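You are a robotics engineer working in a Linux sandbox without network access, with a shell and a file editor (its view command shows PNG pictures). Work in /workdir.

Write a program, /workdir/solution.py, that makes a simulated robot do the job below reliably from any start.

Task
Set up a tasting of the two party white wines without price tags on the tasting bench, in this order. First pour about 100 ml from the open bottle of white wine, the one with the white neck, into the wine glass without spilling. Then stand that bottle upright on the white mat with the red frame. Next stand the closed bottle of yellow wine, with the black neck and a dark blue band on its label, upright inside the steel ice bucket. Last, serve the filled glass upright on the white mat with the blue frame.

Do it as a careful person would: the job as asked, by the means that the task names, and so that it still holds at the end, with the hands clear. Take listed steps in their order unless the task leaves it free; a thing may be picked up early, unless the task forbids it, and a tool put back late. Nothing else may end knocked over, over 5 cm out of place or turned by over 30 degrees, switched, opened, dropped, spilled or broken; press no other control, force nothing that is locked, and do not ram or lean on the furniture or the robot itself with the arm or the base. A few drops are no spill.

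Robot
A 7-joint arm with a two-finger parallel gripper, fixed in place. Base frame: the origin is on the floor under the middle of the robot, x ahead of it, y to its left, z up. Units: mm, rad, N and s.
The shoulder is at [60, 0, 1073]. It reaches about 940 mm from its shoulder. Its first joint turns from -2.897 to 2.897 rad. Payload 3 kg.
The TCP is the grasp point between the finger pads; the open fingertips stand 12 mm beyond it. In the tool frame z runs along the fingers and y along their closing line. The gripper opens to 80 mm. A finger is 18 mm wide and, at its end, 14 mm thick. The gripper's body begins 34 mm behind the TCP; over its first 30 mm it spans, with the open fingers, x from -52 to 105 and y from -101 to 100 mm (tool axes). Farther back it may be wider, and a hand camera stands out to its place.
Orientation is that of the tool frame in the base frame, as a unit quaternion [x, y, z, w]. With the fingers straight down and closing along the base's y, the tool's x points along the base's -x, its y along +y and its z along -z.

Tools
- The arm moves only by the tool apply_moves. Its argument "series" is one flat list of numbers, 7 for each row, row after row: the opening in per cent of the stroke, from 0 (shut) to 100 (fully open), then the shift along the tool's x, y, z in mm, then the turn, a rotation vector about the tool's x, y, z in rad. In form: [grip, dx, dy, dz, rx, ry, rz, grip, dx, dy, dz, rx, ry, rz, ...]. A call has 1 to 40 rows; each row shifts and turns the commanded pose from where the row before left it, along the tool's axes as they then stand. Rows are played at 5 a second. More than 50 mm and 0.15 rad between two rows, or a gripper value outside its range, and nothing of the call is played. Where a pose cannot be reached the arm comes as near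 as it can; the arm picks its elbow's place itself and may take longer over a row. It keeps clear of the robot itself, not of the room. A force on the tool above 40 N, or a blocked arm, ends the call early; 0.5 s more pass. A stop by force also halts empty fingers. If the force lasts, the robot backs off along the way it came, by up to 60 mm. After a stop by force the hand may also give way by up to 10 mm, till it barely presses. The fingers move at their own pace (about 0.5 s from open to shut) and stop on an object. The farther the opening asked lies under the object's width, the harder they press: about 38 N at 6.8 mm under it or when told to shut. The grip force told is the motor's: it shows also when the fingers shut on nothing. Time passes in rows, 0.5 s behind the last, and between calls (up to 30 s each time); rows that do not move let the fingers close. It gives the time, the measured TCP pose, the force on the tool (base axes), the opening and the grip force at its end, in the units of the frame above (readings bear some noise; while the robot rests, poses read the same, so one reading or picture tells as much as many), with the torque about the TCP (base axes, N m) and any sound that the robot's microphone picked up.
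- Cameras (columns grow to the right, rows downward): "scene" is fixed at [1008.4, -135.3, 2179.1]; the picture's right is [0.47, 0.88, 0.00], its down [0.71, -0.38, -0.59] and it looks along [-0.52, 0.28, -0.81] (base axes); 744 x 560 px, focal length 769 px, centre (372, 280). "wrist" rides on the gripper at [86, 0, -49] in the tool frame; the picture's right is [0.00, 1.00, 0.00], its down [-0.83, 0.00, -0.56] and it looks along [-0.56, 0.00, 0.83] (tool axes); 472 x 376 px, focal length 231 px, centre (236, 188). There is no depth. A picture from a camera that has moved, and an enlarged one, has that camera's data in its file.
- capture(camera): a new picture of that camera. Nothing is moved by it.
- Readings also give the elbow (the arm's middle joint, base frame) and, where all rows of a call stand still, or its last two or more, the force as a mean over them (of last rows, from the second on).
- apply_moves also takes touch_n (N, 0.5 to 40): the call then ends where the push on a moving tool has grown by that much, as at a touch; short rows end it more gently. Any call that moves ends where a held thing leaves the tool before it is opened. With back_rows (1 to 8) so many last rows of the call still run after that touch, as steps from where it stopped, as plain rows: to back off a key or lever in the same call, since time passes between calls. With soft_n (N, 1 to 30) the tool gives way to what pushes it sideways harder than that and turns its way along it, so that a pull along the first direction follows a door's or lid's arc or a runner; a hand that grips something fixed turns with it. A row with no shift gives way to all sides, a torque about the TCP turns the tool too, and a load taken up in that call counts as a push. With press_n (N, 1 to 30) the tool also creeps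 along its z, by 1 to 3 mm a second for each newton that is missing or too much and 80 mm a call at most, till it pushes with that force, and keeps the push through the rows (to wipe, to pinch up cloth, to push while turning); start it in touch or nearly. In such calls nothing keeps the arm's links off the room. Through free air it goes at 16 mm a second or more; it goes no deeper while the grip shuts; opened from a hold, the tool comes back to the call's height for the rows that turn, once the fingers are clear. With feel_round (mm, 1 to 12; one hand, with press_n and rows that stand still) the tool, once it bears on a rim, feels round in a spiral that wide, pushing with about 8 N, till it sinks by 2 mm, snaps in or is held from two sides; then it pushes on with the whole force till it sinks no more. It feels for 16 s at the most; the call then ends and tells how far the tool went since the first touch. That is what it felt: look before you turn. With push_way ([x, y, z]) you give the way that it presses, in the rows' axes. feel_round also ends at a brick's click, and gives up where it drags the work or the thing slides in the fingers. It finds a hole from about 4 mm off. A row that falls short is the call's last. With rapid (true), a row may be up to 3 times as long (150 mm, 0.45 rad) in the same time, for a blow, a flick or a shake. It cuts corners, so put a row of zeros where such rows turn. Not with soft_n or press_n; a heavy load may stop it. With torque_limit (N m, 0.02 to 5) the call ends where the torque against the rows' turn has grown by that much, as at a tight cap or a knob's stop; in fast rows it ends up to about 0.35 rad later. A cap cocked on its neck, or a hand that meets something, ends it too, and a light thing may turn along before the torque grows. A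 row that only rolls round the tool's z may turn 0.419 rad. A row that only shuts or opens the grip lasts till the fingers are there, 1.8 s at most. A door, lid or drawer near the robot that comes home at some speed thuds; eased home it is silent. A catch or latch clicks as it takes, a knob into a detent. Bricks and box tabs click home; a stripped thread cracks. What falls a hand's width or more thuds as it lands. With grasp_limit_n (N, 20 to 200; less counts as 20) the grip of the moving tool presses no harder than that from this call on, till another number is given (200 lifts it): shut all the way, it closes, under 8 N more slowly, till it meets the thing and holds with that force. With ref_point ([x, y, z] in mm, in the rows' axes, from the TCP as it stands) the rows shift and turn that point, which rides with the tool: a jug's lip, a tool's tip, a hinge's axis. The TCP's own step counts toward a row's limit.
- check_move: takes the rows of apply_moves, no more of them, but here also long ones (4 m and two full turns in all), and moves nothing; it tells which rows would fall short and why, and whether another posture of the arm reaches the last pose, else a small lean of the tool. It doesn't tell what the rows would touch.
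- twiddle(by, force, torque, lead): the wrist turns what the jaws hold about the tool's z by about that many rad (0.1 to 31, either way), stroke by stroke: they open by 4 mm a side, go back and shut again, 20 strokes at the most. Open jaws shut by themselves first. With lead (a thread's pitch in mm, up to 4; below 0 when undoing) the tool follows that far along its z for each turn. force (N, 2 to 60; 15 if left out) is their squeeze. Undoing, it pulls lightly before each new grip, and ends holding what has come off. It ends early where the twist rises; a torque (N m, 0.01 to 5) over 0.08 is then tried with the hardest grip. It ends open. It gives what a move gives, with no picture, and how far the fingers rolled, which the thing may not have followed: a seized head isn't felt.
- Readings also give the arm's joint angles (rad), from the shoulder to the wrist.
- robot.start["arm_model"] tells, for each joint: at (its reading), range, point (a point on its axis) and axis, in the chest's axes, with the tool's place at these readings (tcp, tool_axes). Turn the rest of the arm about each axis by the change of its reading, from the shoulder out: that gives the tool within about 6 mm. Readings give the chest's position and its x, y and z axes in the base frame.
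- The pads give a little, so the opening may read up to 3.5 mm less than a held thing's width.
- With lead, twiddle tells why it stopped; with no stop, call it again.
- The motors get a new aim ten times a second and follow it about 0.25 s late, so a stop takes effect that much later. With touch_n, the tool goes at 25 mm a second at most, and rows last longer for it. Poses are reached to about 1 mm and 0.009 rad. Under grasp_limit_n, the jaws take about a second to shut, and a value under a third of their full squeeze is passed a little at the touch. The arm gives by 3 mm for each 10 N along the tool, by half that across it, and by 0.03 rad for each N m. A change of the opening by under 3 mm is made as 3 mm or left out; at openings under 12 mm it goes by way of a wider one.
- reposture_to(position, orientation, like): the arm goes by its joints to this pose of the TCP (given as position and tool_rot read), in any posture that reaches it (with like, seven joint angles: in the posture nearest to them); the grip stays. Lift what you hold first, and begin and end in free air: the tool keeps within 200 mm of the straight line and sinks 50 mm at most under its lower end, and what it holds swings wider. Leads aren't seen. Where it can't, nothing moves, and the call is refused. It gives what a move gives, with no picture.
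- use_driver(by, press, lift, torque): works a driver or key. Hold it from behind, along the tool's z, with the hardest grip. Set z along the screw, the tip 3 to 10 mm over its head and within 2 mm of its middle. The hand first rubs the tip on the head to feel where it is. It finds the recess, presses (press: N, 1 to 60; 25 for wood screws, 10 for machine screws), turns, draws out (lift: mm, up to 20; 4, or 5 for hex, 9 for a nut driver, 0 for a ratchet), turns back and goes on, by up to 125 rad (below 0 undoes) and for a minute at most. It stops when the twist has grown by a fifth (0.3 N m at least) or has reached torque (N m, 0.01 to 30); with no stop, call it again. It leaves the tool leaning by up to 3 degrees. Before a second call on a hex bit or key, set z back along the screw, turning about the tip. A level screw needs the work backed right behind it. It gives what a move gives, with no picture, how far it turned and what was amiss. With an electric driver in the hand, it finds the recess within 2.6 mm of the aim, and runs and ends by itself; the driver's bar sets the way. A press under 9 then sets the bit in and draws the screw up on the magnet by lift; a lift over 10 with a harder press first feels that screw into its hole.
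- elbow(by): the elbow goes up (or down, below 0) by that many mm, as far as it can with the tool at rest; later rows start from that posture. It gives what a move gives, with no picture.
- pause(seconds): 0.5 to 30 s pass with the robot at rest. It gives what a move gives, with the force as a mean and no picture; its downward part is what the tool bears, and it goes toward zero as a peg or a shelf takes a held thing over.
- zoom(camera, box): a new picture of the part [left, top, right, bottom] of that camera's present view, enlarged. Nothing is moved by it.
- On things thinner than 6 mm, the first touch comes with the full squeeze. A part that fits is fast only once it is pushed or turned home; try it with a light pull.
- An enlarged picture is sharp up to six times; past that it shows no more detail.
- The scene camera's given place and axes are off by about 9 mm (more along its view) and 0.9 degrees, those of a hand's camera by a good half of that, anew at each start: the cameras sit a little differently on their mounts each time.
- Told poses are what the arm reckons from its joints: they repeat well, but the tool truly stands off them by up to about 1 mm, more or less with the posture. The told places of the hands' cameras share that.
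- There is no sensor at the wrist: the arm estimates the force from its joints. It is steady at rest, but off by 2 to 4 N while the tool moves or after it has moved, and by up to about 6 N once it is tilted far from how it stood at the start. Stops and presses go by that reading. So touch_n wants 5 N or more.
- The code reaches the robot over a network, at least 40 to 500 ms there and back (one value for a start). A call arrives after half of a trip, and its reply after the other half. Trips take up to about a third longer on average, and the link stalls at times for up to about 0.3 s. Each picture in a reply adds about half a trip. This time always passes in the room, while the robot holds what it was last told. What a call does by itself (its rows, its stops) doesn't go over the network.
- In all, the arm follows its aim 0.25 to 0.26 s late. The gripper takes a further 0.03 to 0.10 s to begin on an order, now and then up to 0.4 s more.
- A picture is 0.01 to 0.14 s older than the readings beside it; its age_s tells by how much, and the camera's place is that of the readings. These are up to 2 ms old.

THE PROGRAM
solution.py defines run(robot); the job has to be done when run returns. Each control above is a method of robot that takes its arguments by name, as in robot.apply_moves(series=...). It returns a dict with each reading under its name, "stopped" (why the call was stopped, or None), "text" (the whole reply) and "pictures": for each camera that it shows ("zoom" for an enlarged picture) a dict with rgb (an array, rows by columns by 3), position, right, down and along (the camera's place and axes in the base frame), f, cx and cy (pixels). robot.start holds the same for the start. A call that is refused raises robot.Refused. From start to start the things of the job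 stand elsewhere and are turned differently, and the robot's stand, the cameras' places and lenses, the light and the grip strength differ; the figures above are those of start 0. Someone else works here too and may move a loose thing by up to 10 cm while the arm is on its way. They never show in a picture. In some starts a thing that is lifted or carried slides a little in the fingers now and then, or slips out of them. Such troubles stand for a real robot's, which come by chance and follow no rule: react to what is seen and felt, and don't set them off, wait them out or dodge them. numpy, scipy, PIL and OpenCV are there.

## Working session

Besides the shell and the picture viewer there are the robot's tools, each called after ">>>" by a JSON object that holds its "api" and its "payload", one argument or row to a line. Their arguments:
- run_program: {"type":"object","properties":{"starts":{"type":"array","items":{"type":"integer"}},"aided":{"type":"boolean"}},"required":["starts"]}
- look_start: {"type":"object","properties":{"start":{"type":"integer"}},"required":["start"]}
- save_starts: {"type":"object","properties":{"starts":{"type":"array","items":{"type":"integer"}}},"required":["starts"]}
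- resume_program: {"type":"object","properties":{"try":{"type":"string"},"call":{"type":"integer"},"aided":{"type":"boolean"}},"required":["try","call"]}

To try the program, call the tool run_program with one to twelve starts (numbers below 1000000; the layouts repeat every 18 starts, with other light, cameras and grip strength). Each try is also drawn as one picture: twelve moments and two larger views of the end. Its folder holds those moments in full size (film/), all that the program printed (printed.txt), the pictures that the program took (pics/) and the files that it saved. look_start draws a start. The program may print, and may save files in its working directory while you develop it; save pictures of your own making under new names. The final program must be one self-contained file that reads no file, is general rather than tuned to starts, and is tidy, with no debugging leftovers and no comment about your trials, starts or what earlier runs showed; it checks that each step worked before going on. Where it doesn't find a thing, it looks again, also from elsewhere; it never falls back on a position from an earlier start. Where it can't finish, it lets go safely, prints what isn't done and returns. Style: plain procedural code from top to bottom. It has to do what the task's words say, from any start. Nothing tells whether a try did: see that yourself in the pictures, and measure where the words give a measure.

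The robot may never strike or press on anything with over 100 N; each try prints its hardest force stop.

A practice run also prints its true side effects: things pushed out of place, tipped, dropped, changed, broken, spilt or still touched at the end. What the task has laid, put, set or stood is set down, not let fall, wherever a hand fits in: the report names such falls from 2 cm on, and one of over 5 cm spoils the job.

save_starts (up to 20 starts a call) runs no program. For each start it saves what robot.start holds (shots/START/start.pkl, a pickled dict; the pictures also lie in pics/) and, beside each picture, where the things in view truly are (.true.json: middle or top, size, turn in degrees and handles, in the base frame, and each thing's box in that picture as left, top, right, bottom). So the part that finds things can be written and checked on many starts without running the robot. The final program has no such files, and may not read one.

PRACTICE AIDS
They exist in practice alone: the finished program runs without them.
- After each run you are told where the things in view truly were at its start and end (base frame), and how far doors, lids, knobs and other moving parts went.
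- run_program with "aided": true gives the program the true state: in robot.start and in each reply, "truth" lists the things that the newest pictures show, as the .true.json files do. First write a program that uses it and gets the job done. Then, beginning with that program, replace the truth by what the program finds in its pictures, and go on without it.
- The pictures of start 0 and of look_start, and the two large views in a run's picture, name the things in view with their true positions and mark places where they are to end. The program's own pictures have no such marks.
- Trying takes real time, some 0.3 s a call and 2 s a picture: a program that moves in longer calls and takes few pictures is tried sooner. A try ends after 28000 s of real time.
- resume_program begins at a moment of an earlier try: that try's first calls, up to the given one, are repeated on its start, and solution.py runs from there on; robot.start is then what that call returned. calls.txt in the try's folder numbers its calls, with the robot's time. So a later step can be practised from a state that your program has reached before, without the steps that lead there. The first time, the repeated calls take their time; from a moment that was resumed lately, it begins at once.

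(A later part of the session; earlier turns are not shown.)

View /workdir/pics/m0.png

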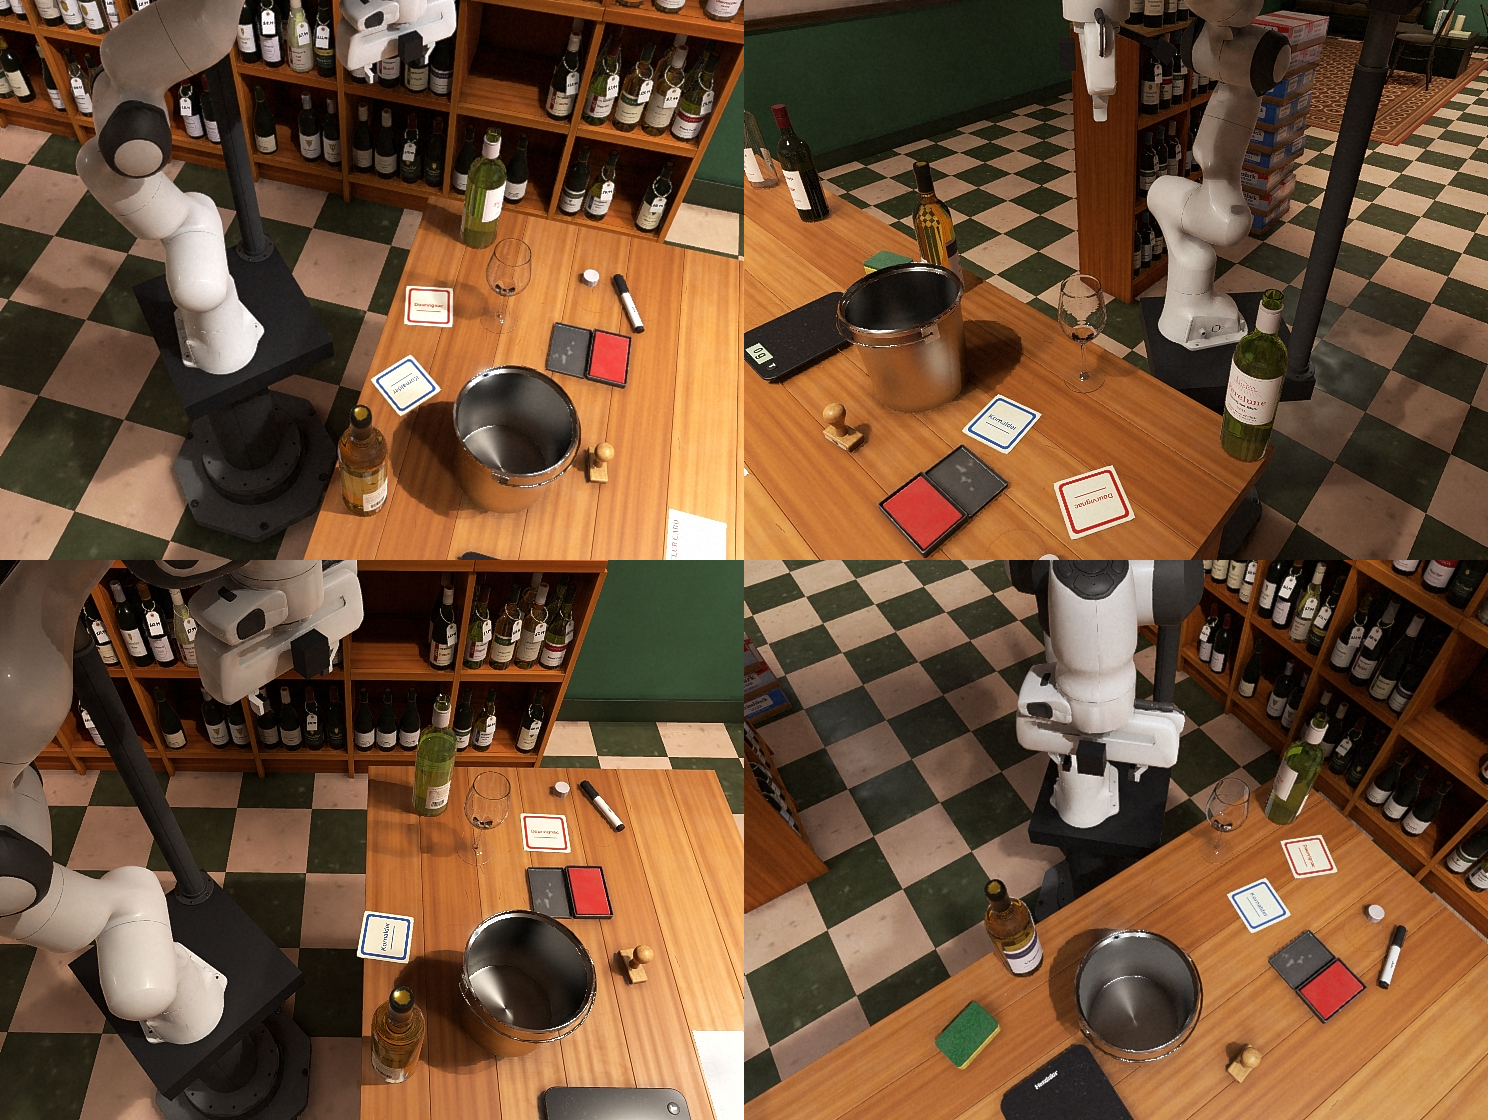

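View /workdir/pics/m1.png

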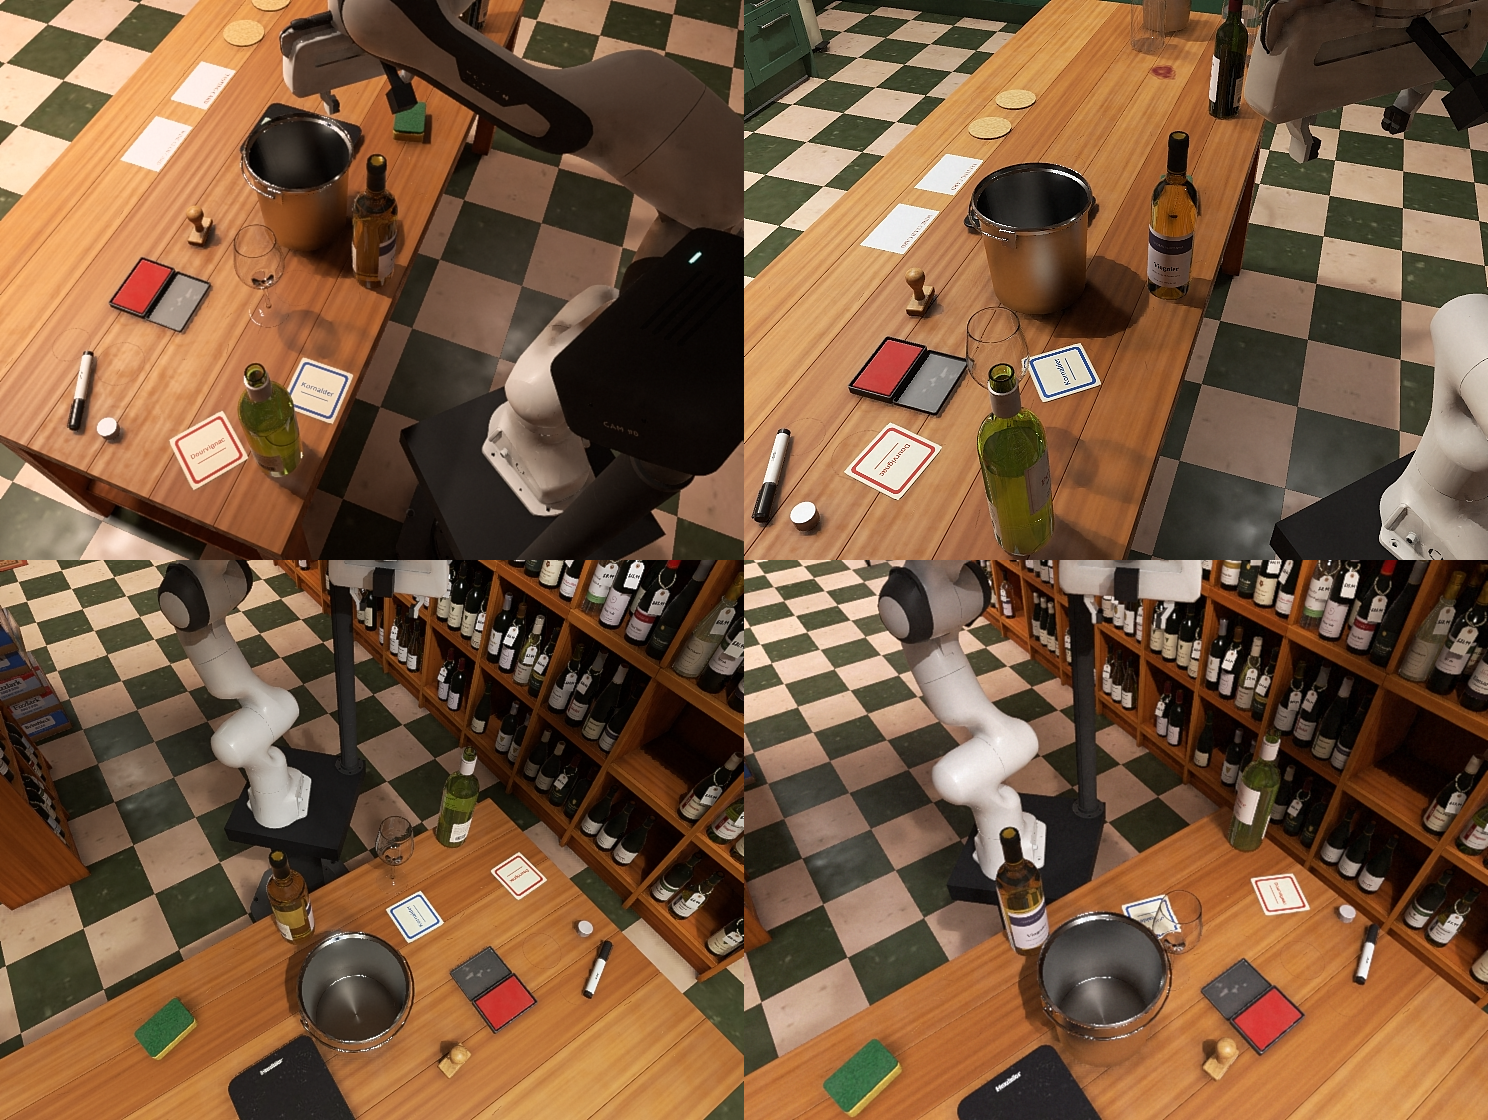

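View /workdir/pics/m2.png

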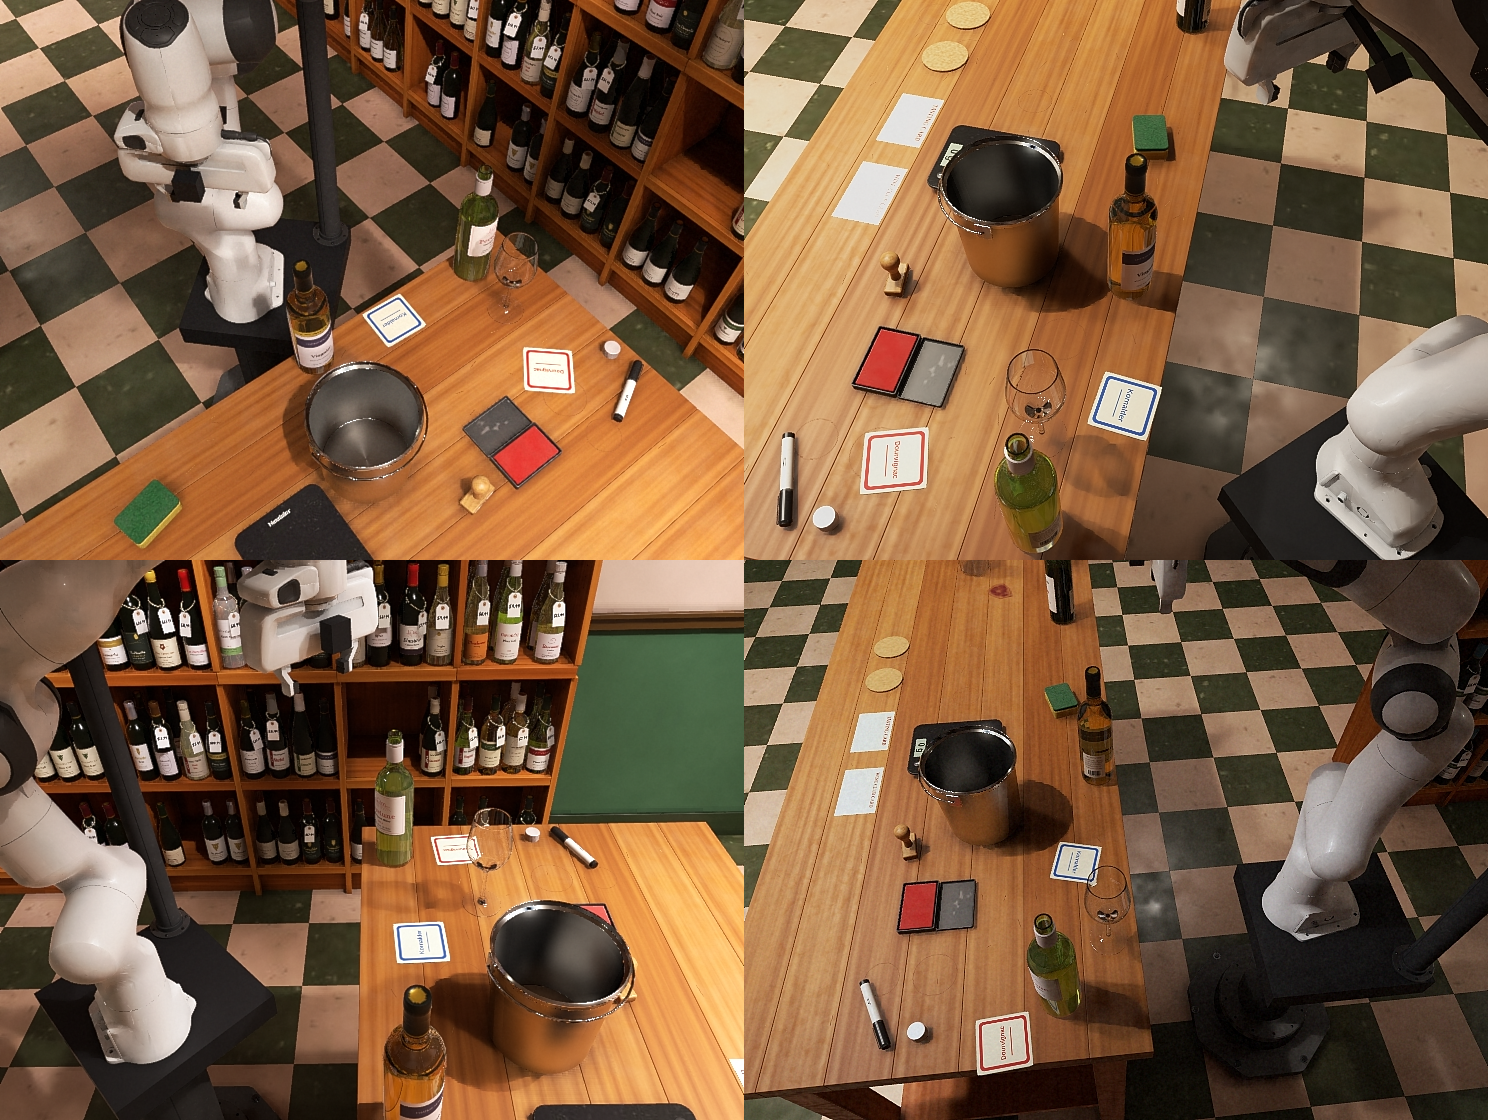

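View /workdir/pics/m3.png

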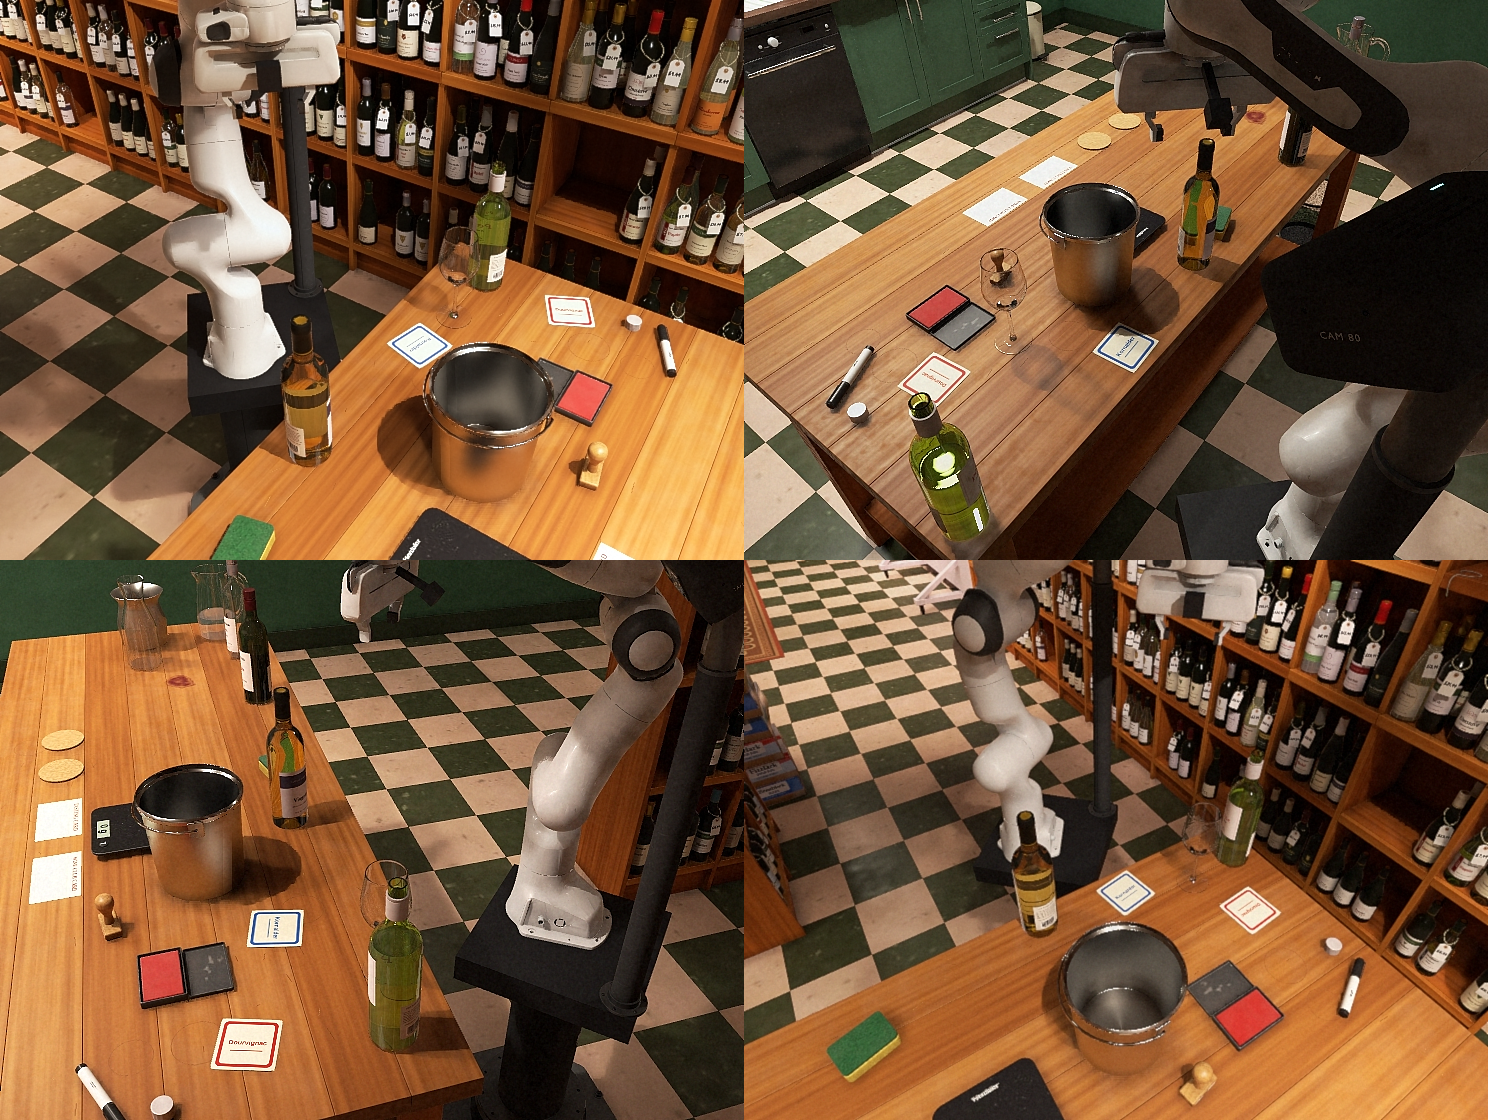

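View /workdir/pics/m4.png

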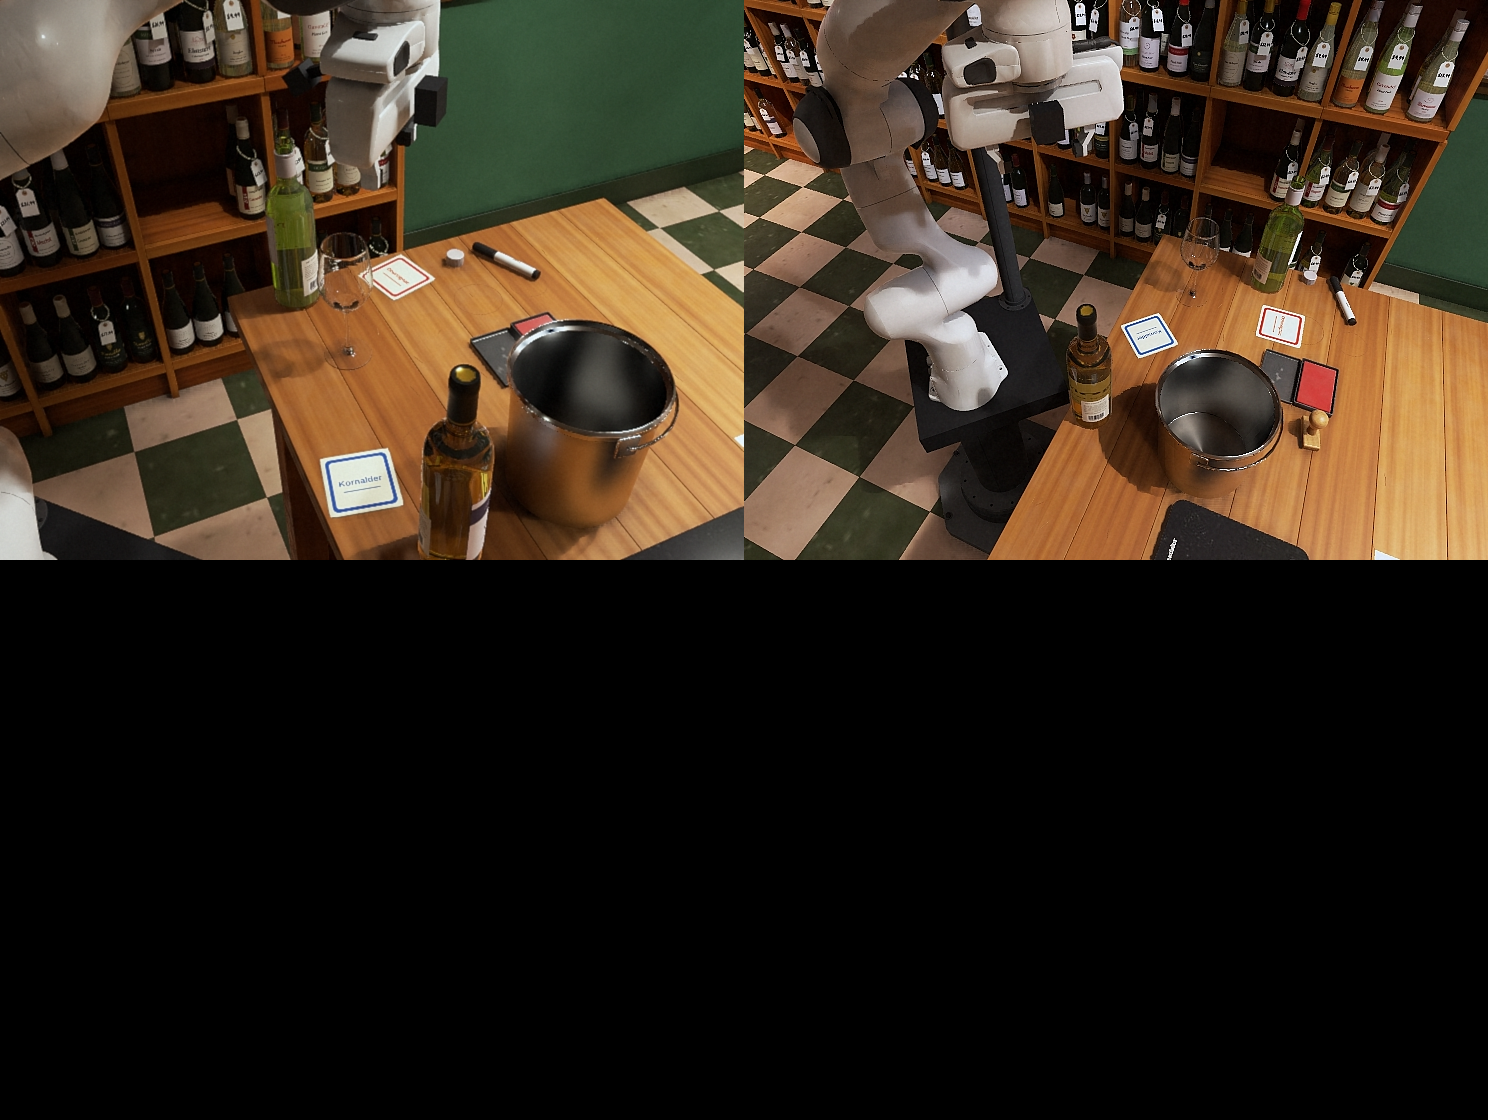

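```bash
mkdir -p /workdir/dev; cd /workdir; cat > dev/base.py <<'EOF'
import numpy as np, pickle, time, cv2
from scipy.spatial.transform import Rotation as Rot
np.set_printoptions(precision=3, suppress=True, linewidth=160)

def pose_of(r):
    return np.array(r['position'],float), Rot.from_quat(r['tool_rot']).as_matrix()

def rows_to(p0,R0,p1,R1,grip,step=40,turn=0.12,nmin=1):
    rv=Rot.from_matrix(R0.T@R1).as_rotvec()
    n=int(max(nmin,np.ceil(np.linalg.norm(p1-p0)/step),np.ceil(np.linalg.norm(rv)/turn)))
    rows=[];R=R0
    for i in range(n):
        rows.append([grip,*(R.T@(p1-p0)/n),*(rv/n)])
        R=R@Rot.from_rotvec(rv/n).as_matrix()
    return rows

def side_R(az,pitch=0.0,roll=0.0):
    z=np.array([np.cos(az)*np.cos(pitch),np.sin(az)*np.cos(pitch),-np.sin(pitch)])
    x=np.array([np.cos(az)*np.sin(pitch),np.sin(az)*np.sin(pitch),np.cos(pitch)])
    return np.column_stack([x,np.cross(z,x),z])@Rot.from_rotvec([0,0,roll]).as_matrix()

class Kin:
    def __init__(s,start):
        m=start['arm_model']; c=np.array(start['chest position'],float)
        s.at=np.array(m['at']); s.rng=np.array(m['range']); s.P=np.array(m['point'])+c
        s.A=np.array(m['axis']); s.A/=np.linalg.norm(s.A,axis=1)[:,None]
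        s.tcp=np.array(m['tcp'])+c; s.R0=Rot.from_matrix(np.array(m['tool_axes']).T).as_matrix()
    def fk(s,q):
        q=np.atleast_2d(q); n=len(q)
        R=np.tile(np.eye(3),(n,1,1)); t=np.zeros((n,3)); P=[];A=[]
        for i in range(7):
            P.append(R@s.P[i]+t); A.append(R@s.A[i])
            R=R@Rot.from_rotvec((q[:,i]-s.at[i])[:,None]*s.A[i]).as_matrix()
            t=P[-1]-R@s.P[i]
        return R@s.tcp+t, R@s.R0, np.stack(P,1), np.stack(A,1)
    def ik(s,q,p,Rg,it=60,margin=0.05):
        q=np.atleast_2d(q).copy()
        for k in range(it):
            t,R,P,A=s.fk(q)
            e=np.hstack([(p-t)/300,Rot.from_matrix(Rg@R.transpose(0,2,1)).as_rotvec()])
            J=np.concatenate([np.cross(A,t[:,None]-P)/300,A],2).transpose(0,2,1)
            dq=(J.transpose(0,2,1)@np.linalg.solve(J@J.transpose(0,2,1)+1e-3*np.eye(6),e[...,None]))[...,0]
            dq*=np.minimum(1,0.4/(np.abs(dq).max(1,keepdims=True)+1e-9))
            q=np.clip(q+dq,s.rng[:,0]+margin,s.rng[:,1]-margin)
        return q,np.linalg.norm(e,axis=1)
EOF
cat > dev/p1.py <<'EOF'
def run(robot):
    s=robot.start
    print(s.keys()); print(s['truth'])
    K=Kin(s)
    log=[s]
    def zoom_at(cam,pic,X,half):
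        d=np.array(X)-pic['position']; z=d@pic['along']
        u=pic['cx']+pic['f']*(d@pic['right'])/z; v=pic['cy']+pic['f']*(d@pic['down'])/z
        h=half*pic['f']/z
        t0=time.time()
        r=robot.zoom(camera=cam,box=[int(u-h),int(v-h),int(u+h),int(v+h)])
        z=r['pictures']['zoom']; print([int(u-h),int(v-h),int(u+h),int(v+h)],time.time()-t0,{k:(v if k!='rgb' else v.shape) for k,v in z.items()}); print(r['text'][:300])
        log.append(r)
    for th in s['truth']['things'] if isinstance(s['truth'],dict) else s['truth']:
        if 'centre' in th and th['name']!='beer mat':
            try: zoom_at('scene',s['pictures']['scene'],th['centre'],150)
            except Exception as e: print('err',e)
    p,R=pose_of(s)
    t0=time.time()
    r=robot.apply_moves(series=[float(v) for row in rows_to(p,R,p+[100,-100,50],R,100) for v in row]); print(time.time()-t0, r.keys(), r['pictures'].keys()); print(r['text'])
    log.append(r)
    print(K.fk(r['joint angles'])[0])
    r=robot.check_move(series=[100,0,0,100,0,0,0,100,-900,0,0,0,0,0]); print(r.keys()); print(r['text'])
    for i in range(3):
        r=robot.pause(seconds=1); print(r['text'])
    r=robot.capture(camera='wrist'); print(r.keys(),r['text'])
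    pickle.dump(log,open('log.pkl','wb'))
EOF
cat dev/base.py dev/p1.py > solution.py
```

```text
(no output)
```

>>> {"api": "run_program", "payload": {
  "starts": [0],
  "aided": true
}}

```text
start 0: the program ran to its end; ended at 7 s after 9 calls; force stops 0; side effects: none; picture: runs/002_start0/film.png
truly, at the start (base frame, mm): white wine bottle middle [187.0, 559.0, 1076.0], turned 136.0 degrees; wine glass middle [385.0, 479.0, 1032.0], turned -102.0 degrees; beer mat middle [295.0, 374.0, 931.0], turned 57.0 degrees; white wine bottle middle [576.0, 80.0, 1078.0], turned -79.0 degrees; ice bucket top [646.0, 308.0, 934.0], turned 132.0 degrees; beer mat middle [426.0, 245.0, 931.0], turned -83.0 degrees
truly, at the end (base frame, mm): white wine bottle middle [187.0, 559.0, 1076.0], turned 136.0 degrees; wine glass middle [385.0, 479.0, 1032.0], turned -102.0 degrees; beer mat middle [295.0, 374.0, 931.0], turned 57.0 degrees; white wine bottle middle [576.0, 80.0, 1078.0], turned -79.0 degrees; ice bucket top [646.0, 308.0, 934.0], turned 132.0 degrees; beer mat middle [426.0, 245.0, 931.0], turned -83.0 degrees
2988452911377 {'position': array([1008.4, -135.3, 2179.1]), 'right': array([0.474, 0.88 , 0.   ]), 'down': array([ 0.71 , -0.382, -0.591]), 'along': array([-0.521,  0.28 , -0.806]), 'f': 2198.0, 'cx': 402.0, 'cy': -208.6, 'age_s': 0.044, 'rgb': (560, 744, 3)}
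2.86 times; it has an f, cx and cy of its own
1.1349453926086426 dict_keys(['stopped', 'text', 'time_s', 'position', 'tool_rot', 'wrist_force', 'ft_torque', 'width', 'grip_force', 'joint angles', 'elbow', "joints allow a turn about the tool's z of", 'chest position', 'chest axes', 'truth', 'pictures']) dict_keys([])
time_s: 2.0
position: [216.4, 294.0, 1433.0]
tool_rot: [0.0, 1.0, 0.002, -0.001]
wrist_force: [1.2, 1.9, -2.0]
ft_torque: [-0.2, 0.23, -0.13]
width: 79.9
grip_force: 0.2
joint angles: [1.192, -0.447, -0.066, 1.55, -0.03, 2.035, 1.119]
elbow: [42.0, -59.9, 1394.1]
joints allow a turn about the tool's z of: [1.047, -5.411]
chest position: [0.0, 0.2, 1073.0]
chest axes: [[1.0, 0.0, 0.0001], [0.0, 1.0, -0.0001], [-0.0001, 0.0001, 1.0]]
[[ 216.619  293.776 1433.166]]
dict_keys(['stopped', 'text', 'would fall short', 'truth', 'pictures'])
would fall short: row 2 (row 2: the arm is stretched; short by 491.0 mm and 0.0 rad; no clear posture reaches the last pose from here)
time_s: 3.7
position: [216.5, 294.1, 1432.7]
tool_rot: [0.001, 1.0, 0.0, 0.0]
wrist_force: [0.7, 1.2, -1.3]
mean force: [0.68, 1.18, -1.24]
ft_torque: [-0.24, 0.07, -0.17]
width: 79.9
grip_force: 0.1
joint angles: [1.192, -0.445, -0.065, 1.55, -0.031, 2.037, 1.121]
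elbow: [42.1, -59.0, 1394.1]
chest position: [0.1, 0.1, 1073.0]
chest axes: [[1.0, 0.0, 0.0], [0.0, 1.0, 0.0], [0.0, 0.0, 1.0]]
time_s: 5.3
position: [216.5, 294.1, 1432.7]
tool_rot: [0.001, 1.0, 0.0, 0.0]
wrist_force: [0.6, 1.2, -1.2]
mean force: [0.66, 1.2, -1.25]
ft_torque: [-0.24, 0.07, -0.17]
width: 79.9
grip_force: 0.1
joint angles: [1.192, -0.445, -0.065, 1.55, -0.031, 2.037, 1.121]
elbow: [42.1, -59.0, 1394.1]
chest position: [0.1, 0.1, 1073.0]
chest axes: [[1.0, 0.0, 0.0], [0.0, 1.0, 0.0], [0.0, 0.0, 1.0]]
time_s: 7.0
position: [216.5, 294.1, 1432.7]
tool_rot: [0.001, 1.0, 0.0, 0.0]
wrist_force: [0.7, 1.3, -1.2]
mean force: [0.66, 1.23, -1.23]
ft_torque: [-0.27, 0.07, -0.18]
width: 79.9
grip_force: 0.1
joint angles: [1.192, -0.445, -0.065, 1.55, -0.031, 2.037, 1.121]
elbow: [42.1, -59.0, 1394.1]
chest position: [0.1, 0.1, 1073.0]
chest axes: [[1.0, 0.0, 0.0], [0.0, 1.0, 0.0], [0.0, 0.0, 1.0]]
dict_keys(['stopped', 'text', 'taken', 'truth', 'pictures']) taken
```

```bash
cd /workdir; ls runs/002_start0 runs/002_start0/pics; head -c 3500 runs/002_start0/printed.txt; cat runs/002_start0/calls.txt; python3 -c "
from PIL import Image
import glob
fs=sorted(glob.glob('runs/002_start0/pics/*zoom.png'))
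im=Image.new('RGB',(560*3,560))
for i,f in enumerate(fs[:3]): im.paste(Image.open(f).crop((92,0,652,560)),(560*i,0))
im.save('pics/a.png')
"
```

```text
runs/002_start0:
calls.txt
film
film.png
log.pkl
pics
printed.txt
solution.py

runs/002_start0/pics:
000_scene.json
000_scene.png
000_wrist.json
000_wrist.png
001_zoom.json
001_zoom.png
002_zoom.json
002_zoom.png
003_zoom.json
003_zoom.png
010_wrist.json
010_wrist.png
dict_keys(['stopped', 'text', 'time_s', 'position', 'tool_rot', 'wrist_force', 'ft_torque', 'width', 'grip_force', 'joint angles', 'elbow', 'chest position', 'chest axes', 'truth', 'pictures', 'arm_model'])
[{'name': 'white wine bottle', 'centre': [187.0, 559.0, 1076.0], 'size': [75.0, 75.0, 293.0], 'yaw': 136.0, 'tilt': 0, 'foot_top_z': [930.0, 1223.0]}, {'name': 'wine glass', 'centre': [385.0, 479.0, 1032.0], 'size': [81.0, 79.0, 205.0], 'yaw': -102.0, 'tilt': 0, 'foot_top_z': [930.0, 1135.0], 'handles': [[385.0, 479.0, 988.0]]}, {'name': 'beer mat', 'centre': [295.0, 374.0, 931.0], 'size': [94.0, 94.0, 2.0], 'yaw': 57.0, 'tilt': 0, 'foot_top_z': [930.0, 932.0]}, {'name': 'white wine bottle', 'centre': [576.0, 80.0, 1078.0], 'size': [75.0, 75.0, 296.0], 'yaw': -79.0, 'tilt': 0, 'foot_top_z': [930.0, 1226.0]}, {'name': 'ice bucket', 'top': [646.0, 308.0, 934.0], 'size': [116.0, 116.0], 'yaw': 132.0}, {'name': 'beer mat', 'centre': [426.0, 245.0, 931.0], 'size': [94.0, 94.0, 2.0], 'yaw': -83.0, 'tilt': 0, 'foot_top_z': [930.0, 932.0]}]
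[408, 103, 561, 256] 1.2037115097045898 {'position': array([1008.4, -135.3, 2179.1]), 'right': array([0.474, 0.88 , 0.   ]), 'down': array([ 0.71 , -0.382, -0.591]), 'along': array([-0.521,  0.28 , -0.806]), 'f': 2815.7, 'cx': -39.8, 'cy': 647.8, 'age_s': 0.031, 'rgb': (560, 744, 3)}
3.66 times; it has an f, cx and cy of its own
[423, 199, 585, 361] 0.8612804412841797 {'position': array([1008.4, -135.3, 2179.1]), 'right': array([0.474, 0.88 , 0.   ]), 'down': array([ 0.71 , -0.382, -0.591]), 'along': array([-0.521,  0.28 , -0.806]), 'f': 2659.3, 'cx': -84.3, 'cy': 280.0, 'age_s': 0.02, 'rgb': (560, 744, 3)}
3.46 times; it has an f, cx and cy of its own
[263, 353, 460, 549] 0.9132988452911377 {'position': array([1008.4, -135.3, 2179.1]), 'right': array([0.474, 0.88 , 0.   ]), 'down': array([ 0.71 , -0.382, -0.591]), 'along': array([-0.521,  0.28 , -0.806]), 'f': 2198.0, 'cx': 402.0, 'cy': -208.6, 'age_s': 0.044, 'rgb': (560, 744, 3)}
2.86 times; it has an f, cx and cy of its own
1.1349453926086426 dict_keys(['stopped', 'text', 'time_s', 'position', 'tool_rot', 'wrist_force', 'ft_torque', 'width', 'grip_force', 'joint angles', 'elbow', "joints allow a turn about the tool's z of", 'chest position', 'chest axes', 'truth', 'pictures']) dict_keys([])
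time_s: 2.0
position: [216.4, 294.0, 1433.0]
tool_rot: [0.0, 1.0, 0.002, -0.001]
wrist_force: [1.2, 1.9, -2.0]
ft_torque: [-0.2, 0.23, -0.13]
width: 79.9
grip_force: 0.2
joint angles: [1.192, -0.447, -0.066, 1.55, -0.03, 2.035, 1.119]
elbow: [42.0, -59.9, 1394.1]
joints allow a turn about the tool's z of: [1.047, -5.411]
chest position: [0.0, 0.2, 1073.0]
chest axes: [[1.0, 0.0, 0.0001], [0.0, 1.0, -0.0001], [-0.0001, 0.0001, 1.0]]
[[ 216.619  293.776 1433.166]]
dict_keys(['stopped', 'text', 'would fall short', 'truth', 'pictures'])
would fall short: row 2 (row 2: the arm is stretched; short by 491.0 mm and 0.0 rad; no clear posture reaches the last pose from here)
time_s: 3.7
position: [216.5, 294.1, 1432.7]
tool_rot: [0.001, 1.0, 0.0, 0.0]
wrist_force: [0.7, 1.2, -1.3]
mean force: [0.68, 1.18, -1.24]
ft_torque: [-0.24, 0.07, -0.17]
width: 79.9
grip_force: 0.1
joint angles: [1.192, -0.445, -0.065, 1.55, -0.031, 2.037, 1.121]
elbow: [42.1, -59.0, 1394.1]
chest position: [0.1, 0.1, 1073.0]
chest axes: [[1.0, 0.0, 0.0], [0.0, 1.0, 0.0], [0.0, 0.0, 1.0]]
time_s: 5.3
position: [216.5, 294.1, 1432.7]
tool_rot: [0.001, 1.0, 0.0, 0.0]
wrist_force: [0.6, 1.2, -1.2]
mean fo1 0.1 s zoom
2 0.3 s zoom
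3 0.5 s zoom
4 2.0 s apply_moves
5 2.1 s check_move
6 3.7 s pause
7 5.3 s pause
8 7.0 s pause
9 7.1 s capture
```

View /workdir/pics/a.png

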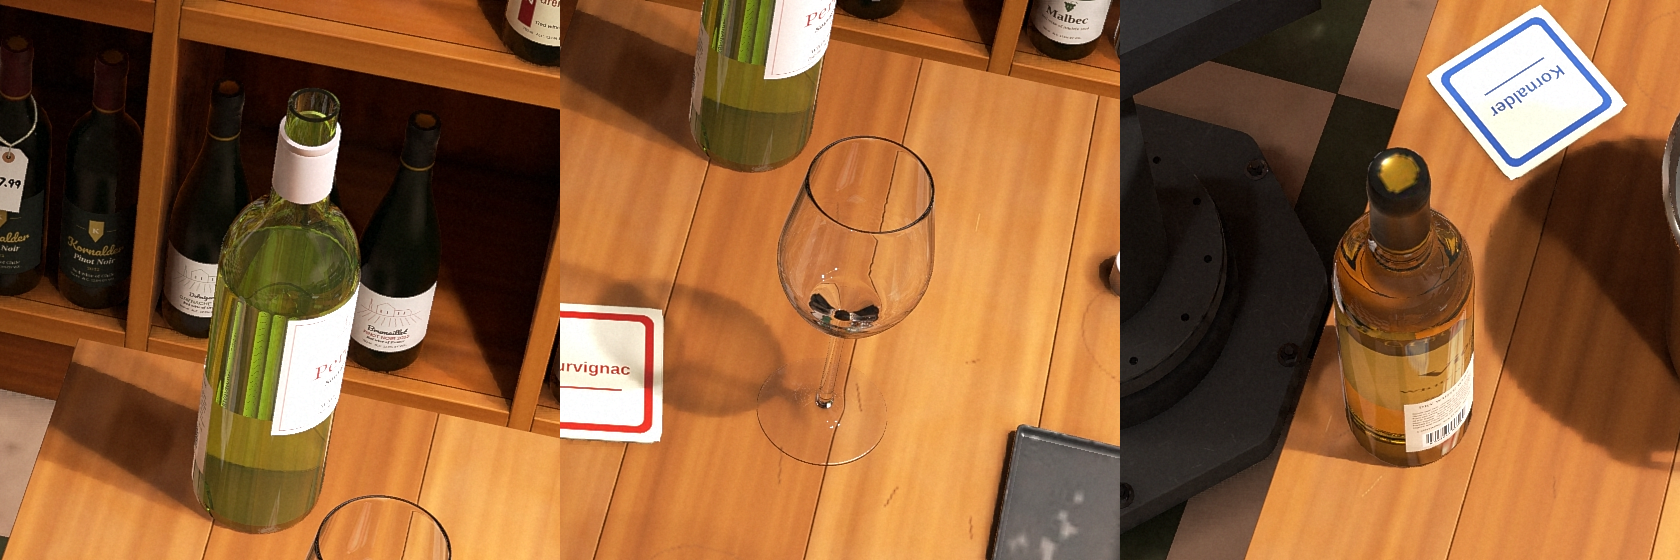

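```bash
cd /workdir; cat > dev/k1.py <<'EOF'
exec(open('dev/base.py').read())
s=pickle.load(open('shots/0/start.pkl','rb')); K=Kin(s)
q=np.array(s['joint angles'])
p,R=pose_of(s)
for k in range(1,11): q,e=K.ik(q,p+np.array([100,-100,50])*k/10,R,it=5)
print(q)
print('zero',[x[0] for x in K.fk([0,0,0,np.pi/2,0,np.pi/2,0])])
rng=np.random.default_rng(0)
for d in [400,480,560,700,820]:
  for rel in [0,30,60,90,120]:
    Q=rng.uniform(K.rng[:,0],K.rng[:,1],(150,7))
    Q,e=K.ik(Q,np.array([60+d,0,1050]),side_R(np.radians(rel)),it=50,margin=0.1)
    Q=Q[e<2e-3]
    t,R,P,A=K.fk(Q) if len(Q) else (None,)*4
    if not len(Q): print(d,rel,'none'); continue
    ok=(P[:,3,2]>1130)
    Q=Q[ok];P=P[ok]
    if not len(Q): print(d,rel,'low'); continue
    m=np.minimum(Q-K.rng[:,0],K.rng[:,1]-Q).min(1)
    for i in np.argsort(-m)[:2]:
        print(d,rel,len(Q),Q[i].round(2),'m %.2f'%m[i],'elb',P[i,3].round(),'wr',P[i,5].round())
EOF
python3 dev/k1.py
```

```text
[[ 1.223 -0.446 -0.083  1.548 -0.04   2.037  1.131]]
zero [array([ 614.583,   -0.033, 1264.477]), array([[-1.,  0.,  0.],
       [ 0.,  1., -0.],
       [-0., -0., -1.]]), array([[  60.1  ,    0.1  , 1073.   ],
       [  60.1  ,    0.1  , 1073.   ],
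       [  60.066,    0.133, 1389.022],
       [ 142.595,    0.048, 1389.   ],
       [ 526.594,    0.034, 1471.492],
       [ 526.594,    0.034, 1471.492],
       [ 614.623,   -0.013, 1364.477]]), array([[ 0.,  0.,  1.],
       [ 0.,  1.,  0.],
       [ 0.,  0.,  1.],
       [ 0.,  1.,  0.],
       [ 1., -0., -0.],
       [ 0.,  1., -0.],
       [-0., -0., -1.]])]
400 0 none
400 30 7 [ 0.92 -1.34 -1.35  2.82  2.33  0.17 -0.47] m 0.22 elb [ -60. -290. 1164.] wr [ 301. -138. 1128.]
400 30 7 [ 0.91 -1.32 -1.34  2.83  2.31  0.19 -0.43] m 0.21 elb [ -61. -287. 1170.] wr [ 299. -136. 1130.]
400 60 44 [-0.79 -0.21  0.24  2.76  1.57  1.63  0.58] m 0.28 elb [  84.    4. 1399.] wr [ 315. -155. 1124.]
400 60 44 [-0.99 -0.22  0.43  2.76  1.59  1.67  0.58] m 0.28 elb [  91.   16. 1398.] wr [ 315. -155. 1124.]
400 90 46 [ 0.8   0.49 -1.41  2.37  1.32  2.28  0.45] m 0.67 elb [ 229.   58. 1346.] wr [ 422. -207. 1129.]
400 90 46 [ 0.39  0.16 -0.94  2.39  1.18  1.98  0.54] m 0.64 elb [ 175.  -25. 1378.] wr [ 415. -207. 1126.]
400 120 40 [-0.76  0.35  0.38  2.06  0.75  2.09  0.59] m 0.98 elb [ 212. -103. 1343.] wr [ 521. -204. 1123.]
400 120 40 [-0.77  0.35  0.39  2.06  0.75  2.09  0.6 ] m 0.98 elb [ 212. -103. 1343.] wr [ 521. -204. 1123.]
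480 0 none
480 30 40 [ 1.2  -1.21 -1.43  2.6   2.35  0.27 -0.45] m 0.44 elb [  29. -301. 1195.] wr [ 380. -137. 1129.]
480 30 40 [-1.98  1.07  1.74  2.63  2.26  0.37 -0.27] m 0.40 elb [  27. -281. 1237.] wr [ 373. -124. 1135.]
480 60 42 [-2.03  0.24  1.63  2.54  1.53  1.3   0.6 ] m 0.50 elb [ 103. -100. 1381.] wr [ 393. -154. 1122.]
480 60 42 [ 0.39 -0.01 -0.83  2.54  1.64  1.51  0.61] m 0.50 elb [ 131.  -36. 1390.] wr [ 393. -154. 1122.]
480 90 35 [ 0.56  0.54 -1.13  2.15  1.47  2.25  0.58] m 0.88 elb [ 263.   40. 1326.] wr [ 492. -207. 1124.]
480 90 35 [-0.17  0.27 -0.3   2.17  1.26  1.92  0.64] m 0.87 elb [ 215.  -51. 1356.] wr [ 488. -207. 1121.]
480 120 52 [-0.92  0.62  0.66  1.79  0.72  2.01  0.81] m 1.11 elb [ 244. -158. 1292.] wr [ 588. -211. 1110.]
480 120 52 [-0.98  0.65  0.74  1.79  0.69  1.98  0.84] m 1.08 elb [ 240. -169. 1287.] wr [ 587. -212. 1109.]
560 0 none
560 30 46 [ 1.43 -0.92 -1.53  2.41  2.23  0.45 -0.15] m 0.62 elb [ 106. -258. 1268.] wr [ 447. -115. 1137.]
560 30 46 [-1.71  1.    1.61  2.4   2.25  0.39 -0.23] m 0.61 elb [ 106. -273. 1246.] wr [ 451. -121. 1136.]
560 60 47 [-1.19  0.26  0.87  2.3   1.6   1.3   0.65] m 0.74 elb [ 168.  -99. 1365.] wr [ 470. -153. 1120.]
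560 60 47 [-1.41  0.36  1.12  2.3   1.53  1.19  0.65] m 0.73 elb [ 157. -132. 1356.] wr [ 470. -153. 1120.]
560 90 46 [-0.06  0.47 -0.39  1.9   1.39  1.97  0.73] m 1.14 elb [ 269.  -43. 1320.] wr [ 561. -207. 1116.]
560 90 46 [-0.16  0.45 -0.27  1.9   1.36  1.93  0.74] m 1.13 elb [ 264.  -55. 1322.] wr [ 561. -207. 1115.]
560 120 42 [-0.55  0.77  0.3   1.4   0.89  2.16  0.87] m 0.96 elb [ 309. -123. 1245.] wr [ 665. -213. 1107.]
560 120 42 [-0.61  0.78  0.39  1.41  0.85  2.13  0.89] m 0.94 elb [ 305. -133. 1243.] wr [ 664. -214. 1105.]
700 0 none
700 30 29 [-1.16  0.73  1.2   1.98  2.14  0.55  0.16] m 0.72 elb [ 223. -184. 1288.] wr [ 574.  -91. 1137.]
700 30 29 [-1.09  0.62  1.08  2.    2.17  0.64  0.24] m 0.70 elb [ 225. -157. 1308.] wr [ 570.  -86. 1136.]
700 60 40 [-0.54  0.52  0.33  1.82  1.64  1.27  0.79] m 1.21 elb [ 267.  -93. 1308.] wr [ 602. -148. 1112.]
700 60 40 [-0.48  0.51  0.26  1.82  1.66  1.29  0.8 ] m 1.20 elb [ 269.  -85. 1309.] wr [ 602. -148. 1112.]
700 90 40 [-0.27  0.83 -0.08  1.29  1.45  1.87  1.  ] m 0.90 elb [ 336.  -83. 1226.] wr [ 686. -207. 1098.]
700 90 40 [-0.39  0.83  0.11  1.29  1.33  1.8   1.01] m 0.90 elb [ 330. -102. 1226.] wr [ 686. -207. 1097.]
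700 120 none
820 0 none
820 30 35 [-0.69  0.85  0.84  1.49  1.97  0.51  0.44] m 0.88 elb [ 310. -127. 1241.] wr [ 682.  -71. 1129.]
820 30 35 [-0.66  0.82  0.78  1.49  1.99  0.54  0.46] m 0.87 elb [ 310. -119. 1247.] wr [ 681.  -70. 1129.]
820 60 32 [-0.24  0.86  0.03  1.24  1.71  1.29  1.02] m 0.87 elb [ 346.  -66. 1217.] wr [ 711. -142. 1096.]
820 60 32 [-0.17  0.86 -0.07  1.24  1.77  1.33  1.03] m 0.87 elb [ 348.  -55. 1217.] wr [ 711. -142. 1095.]
820 90 none
820 120 none
```

```bash
cd /workdir; cat > dev/g1.py <<'EOF'
exec(open('dev/base.py').read())
def back(pic,u,v,z):
    d=pic['along']+pic['right']*(u-pic['cx'])/pic['f']+pic['down']*(v-pic['cy'])/pic['f']
    return pic['position']+d*(z-pic['position'][2])/d[2]
def proj(pic,X):
    d=np.asarray(X)-pic['position']; z=d@pic['along']
    return np.stack([pic['cx']+pic['f']*(d@pic['right'])/z,pic['cy']+pic['f']*(d@pic['down'])/z],-1)
def ortho(pic,z,x0,x1,y0,y1,res):
    X,Y=np.meshgrid(np.arange(x0,x1,res),np.arange(y1,y0,-res))
    uv=proj(pic,np.stack([X,Y,np.full(X.shape,z)],-1)).astype(np.float32)
    return cv2.remap(pic['rgb'],uv[...,0],uv[...,1],cv2.INTER_LINEAR)
if __name__=='__main__':
  ims=[]
  for st in [0,17]:
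    s=pickle.load(open(f'shots/{st}/start.pkl','rb')); pic=s['pictures']['scene']
    a=ortho(pic,0,-1500,1000,-500,2000,5); b=ortho(pic,930,-1500,1000,-500,2000,5)
    for im in (a,b):
        cv2.circle(im,(int(1560/5),400),4,(255,0,0),-1)
        for k in range(0,500,100): cv2.line(im,(k,0),(k,500),(90,90,255)); cv2.line(im,(0,k),(500,k),(90,90,255))
    ims+= [a,b]
  cv2.imwrite('pics/a.png',np.hstack(ims[:3])[...,::-1])
EOF
python3 dev/g1.py
```

```text
(no output)
```

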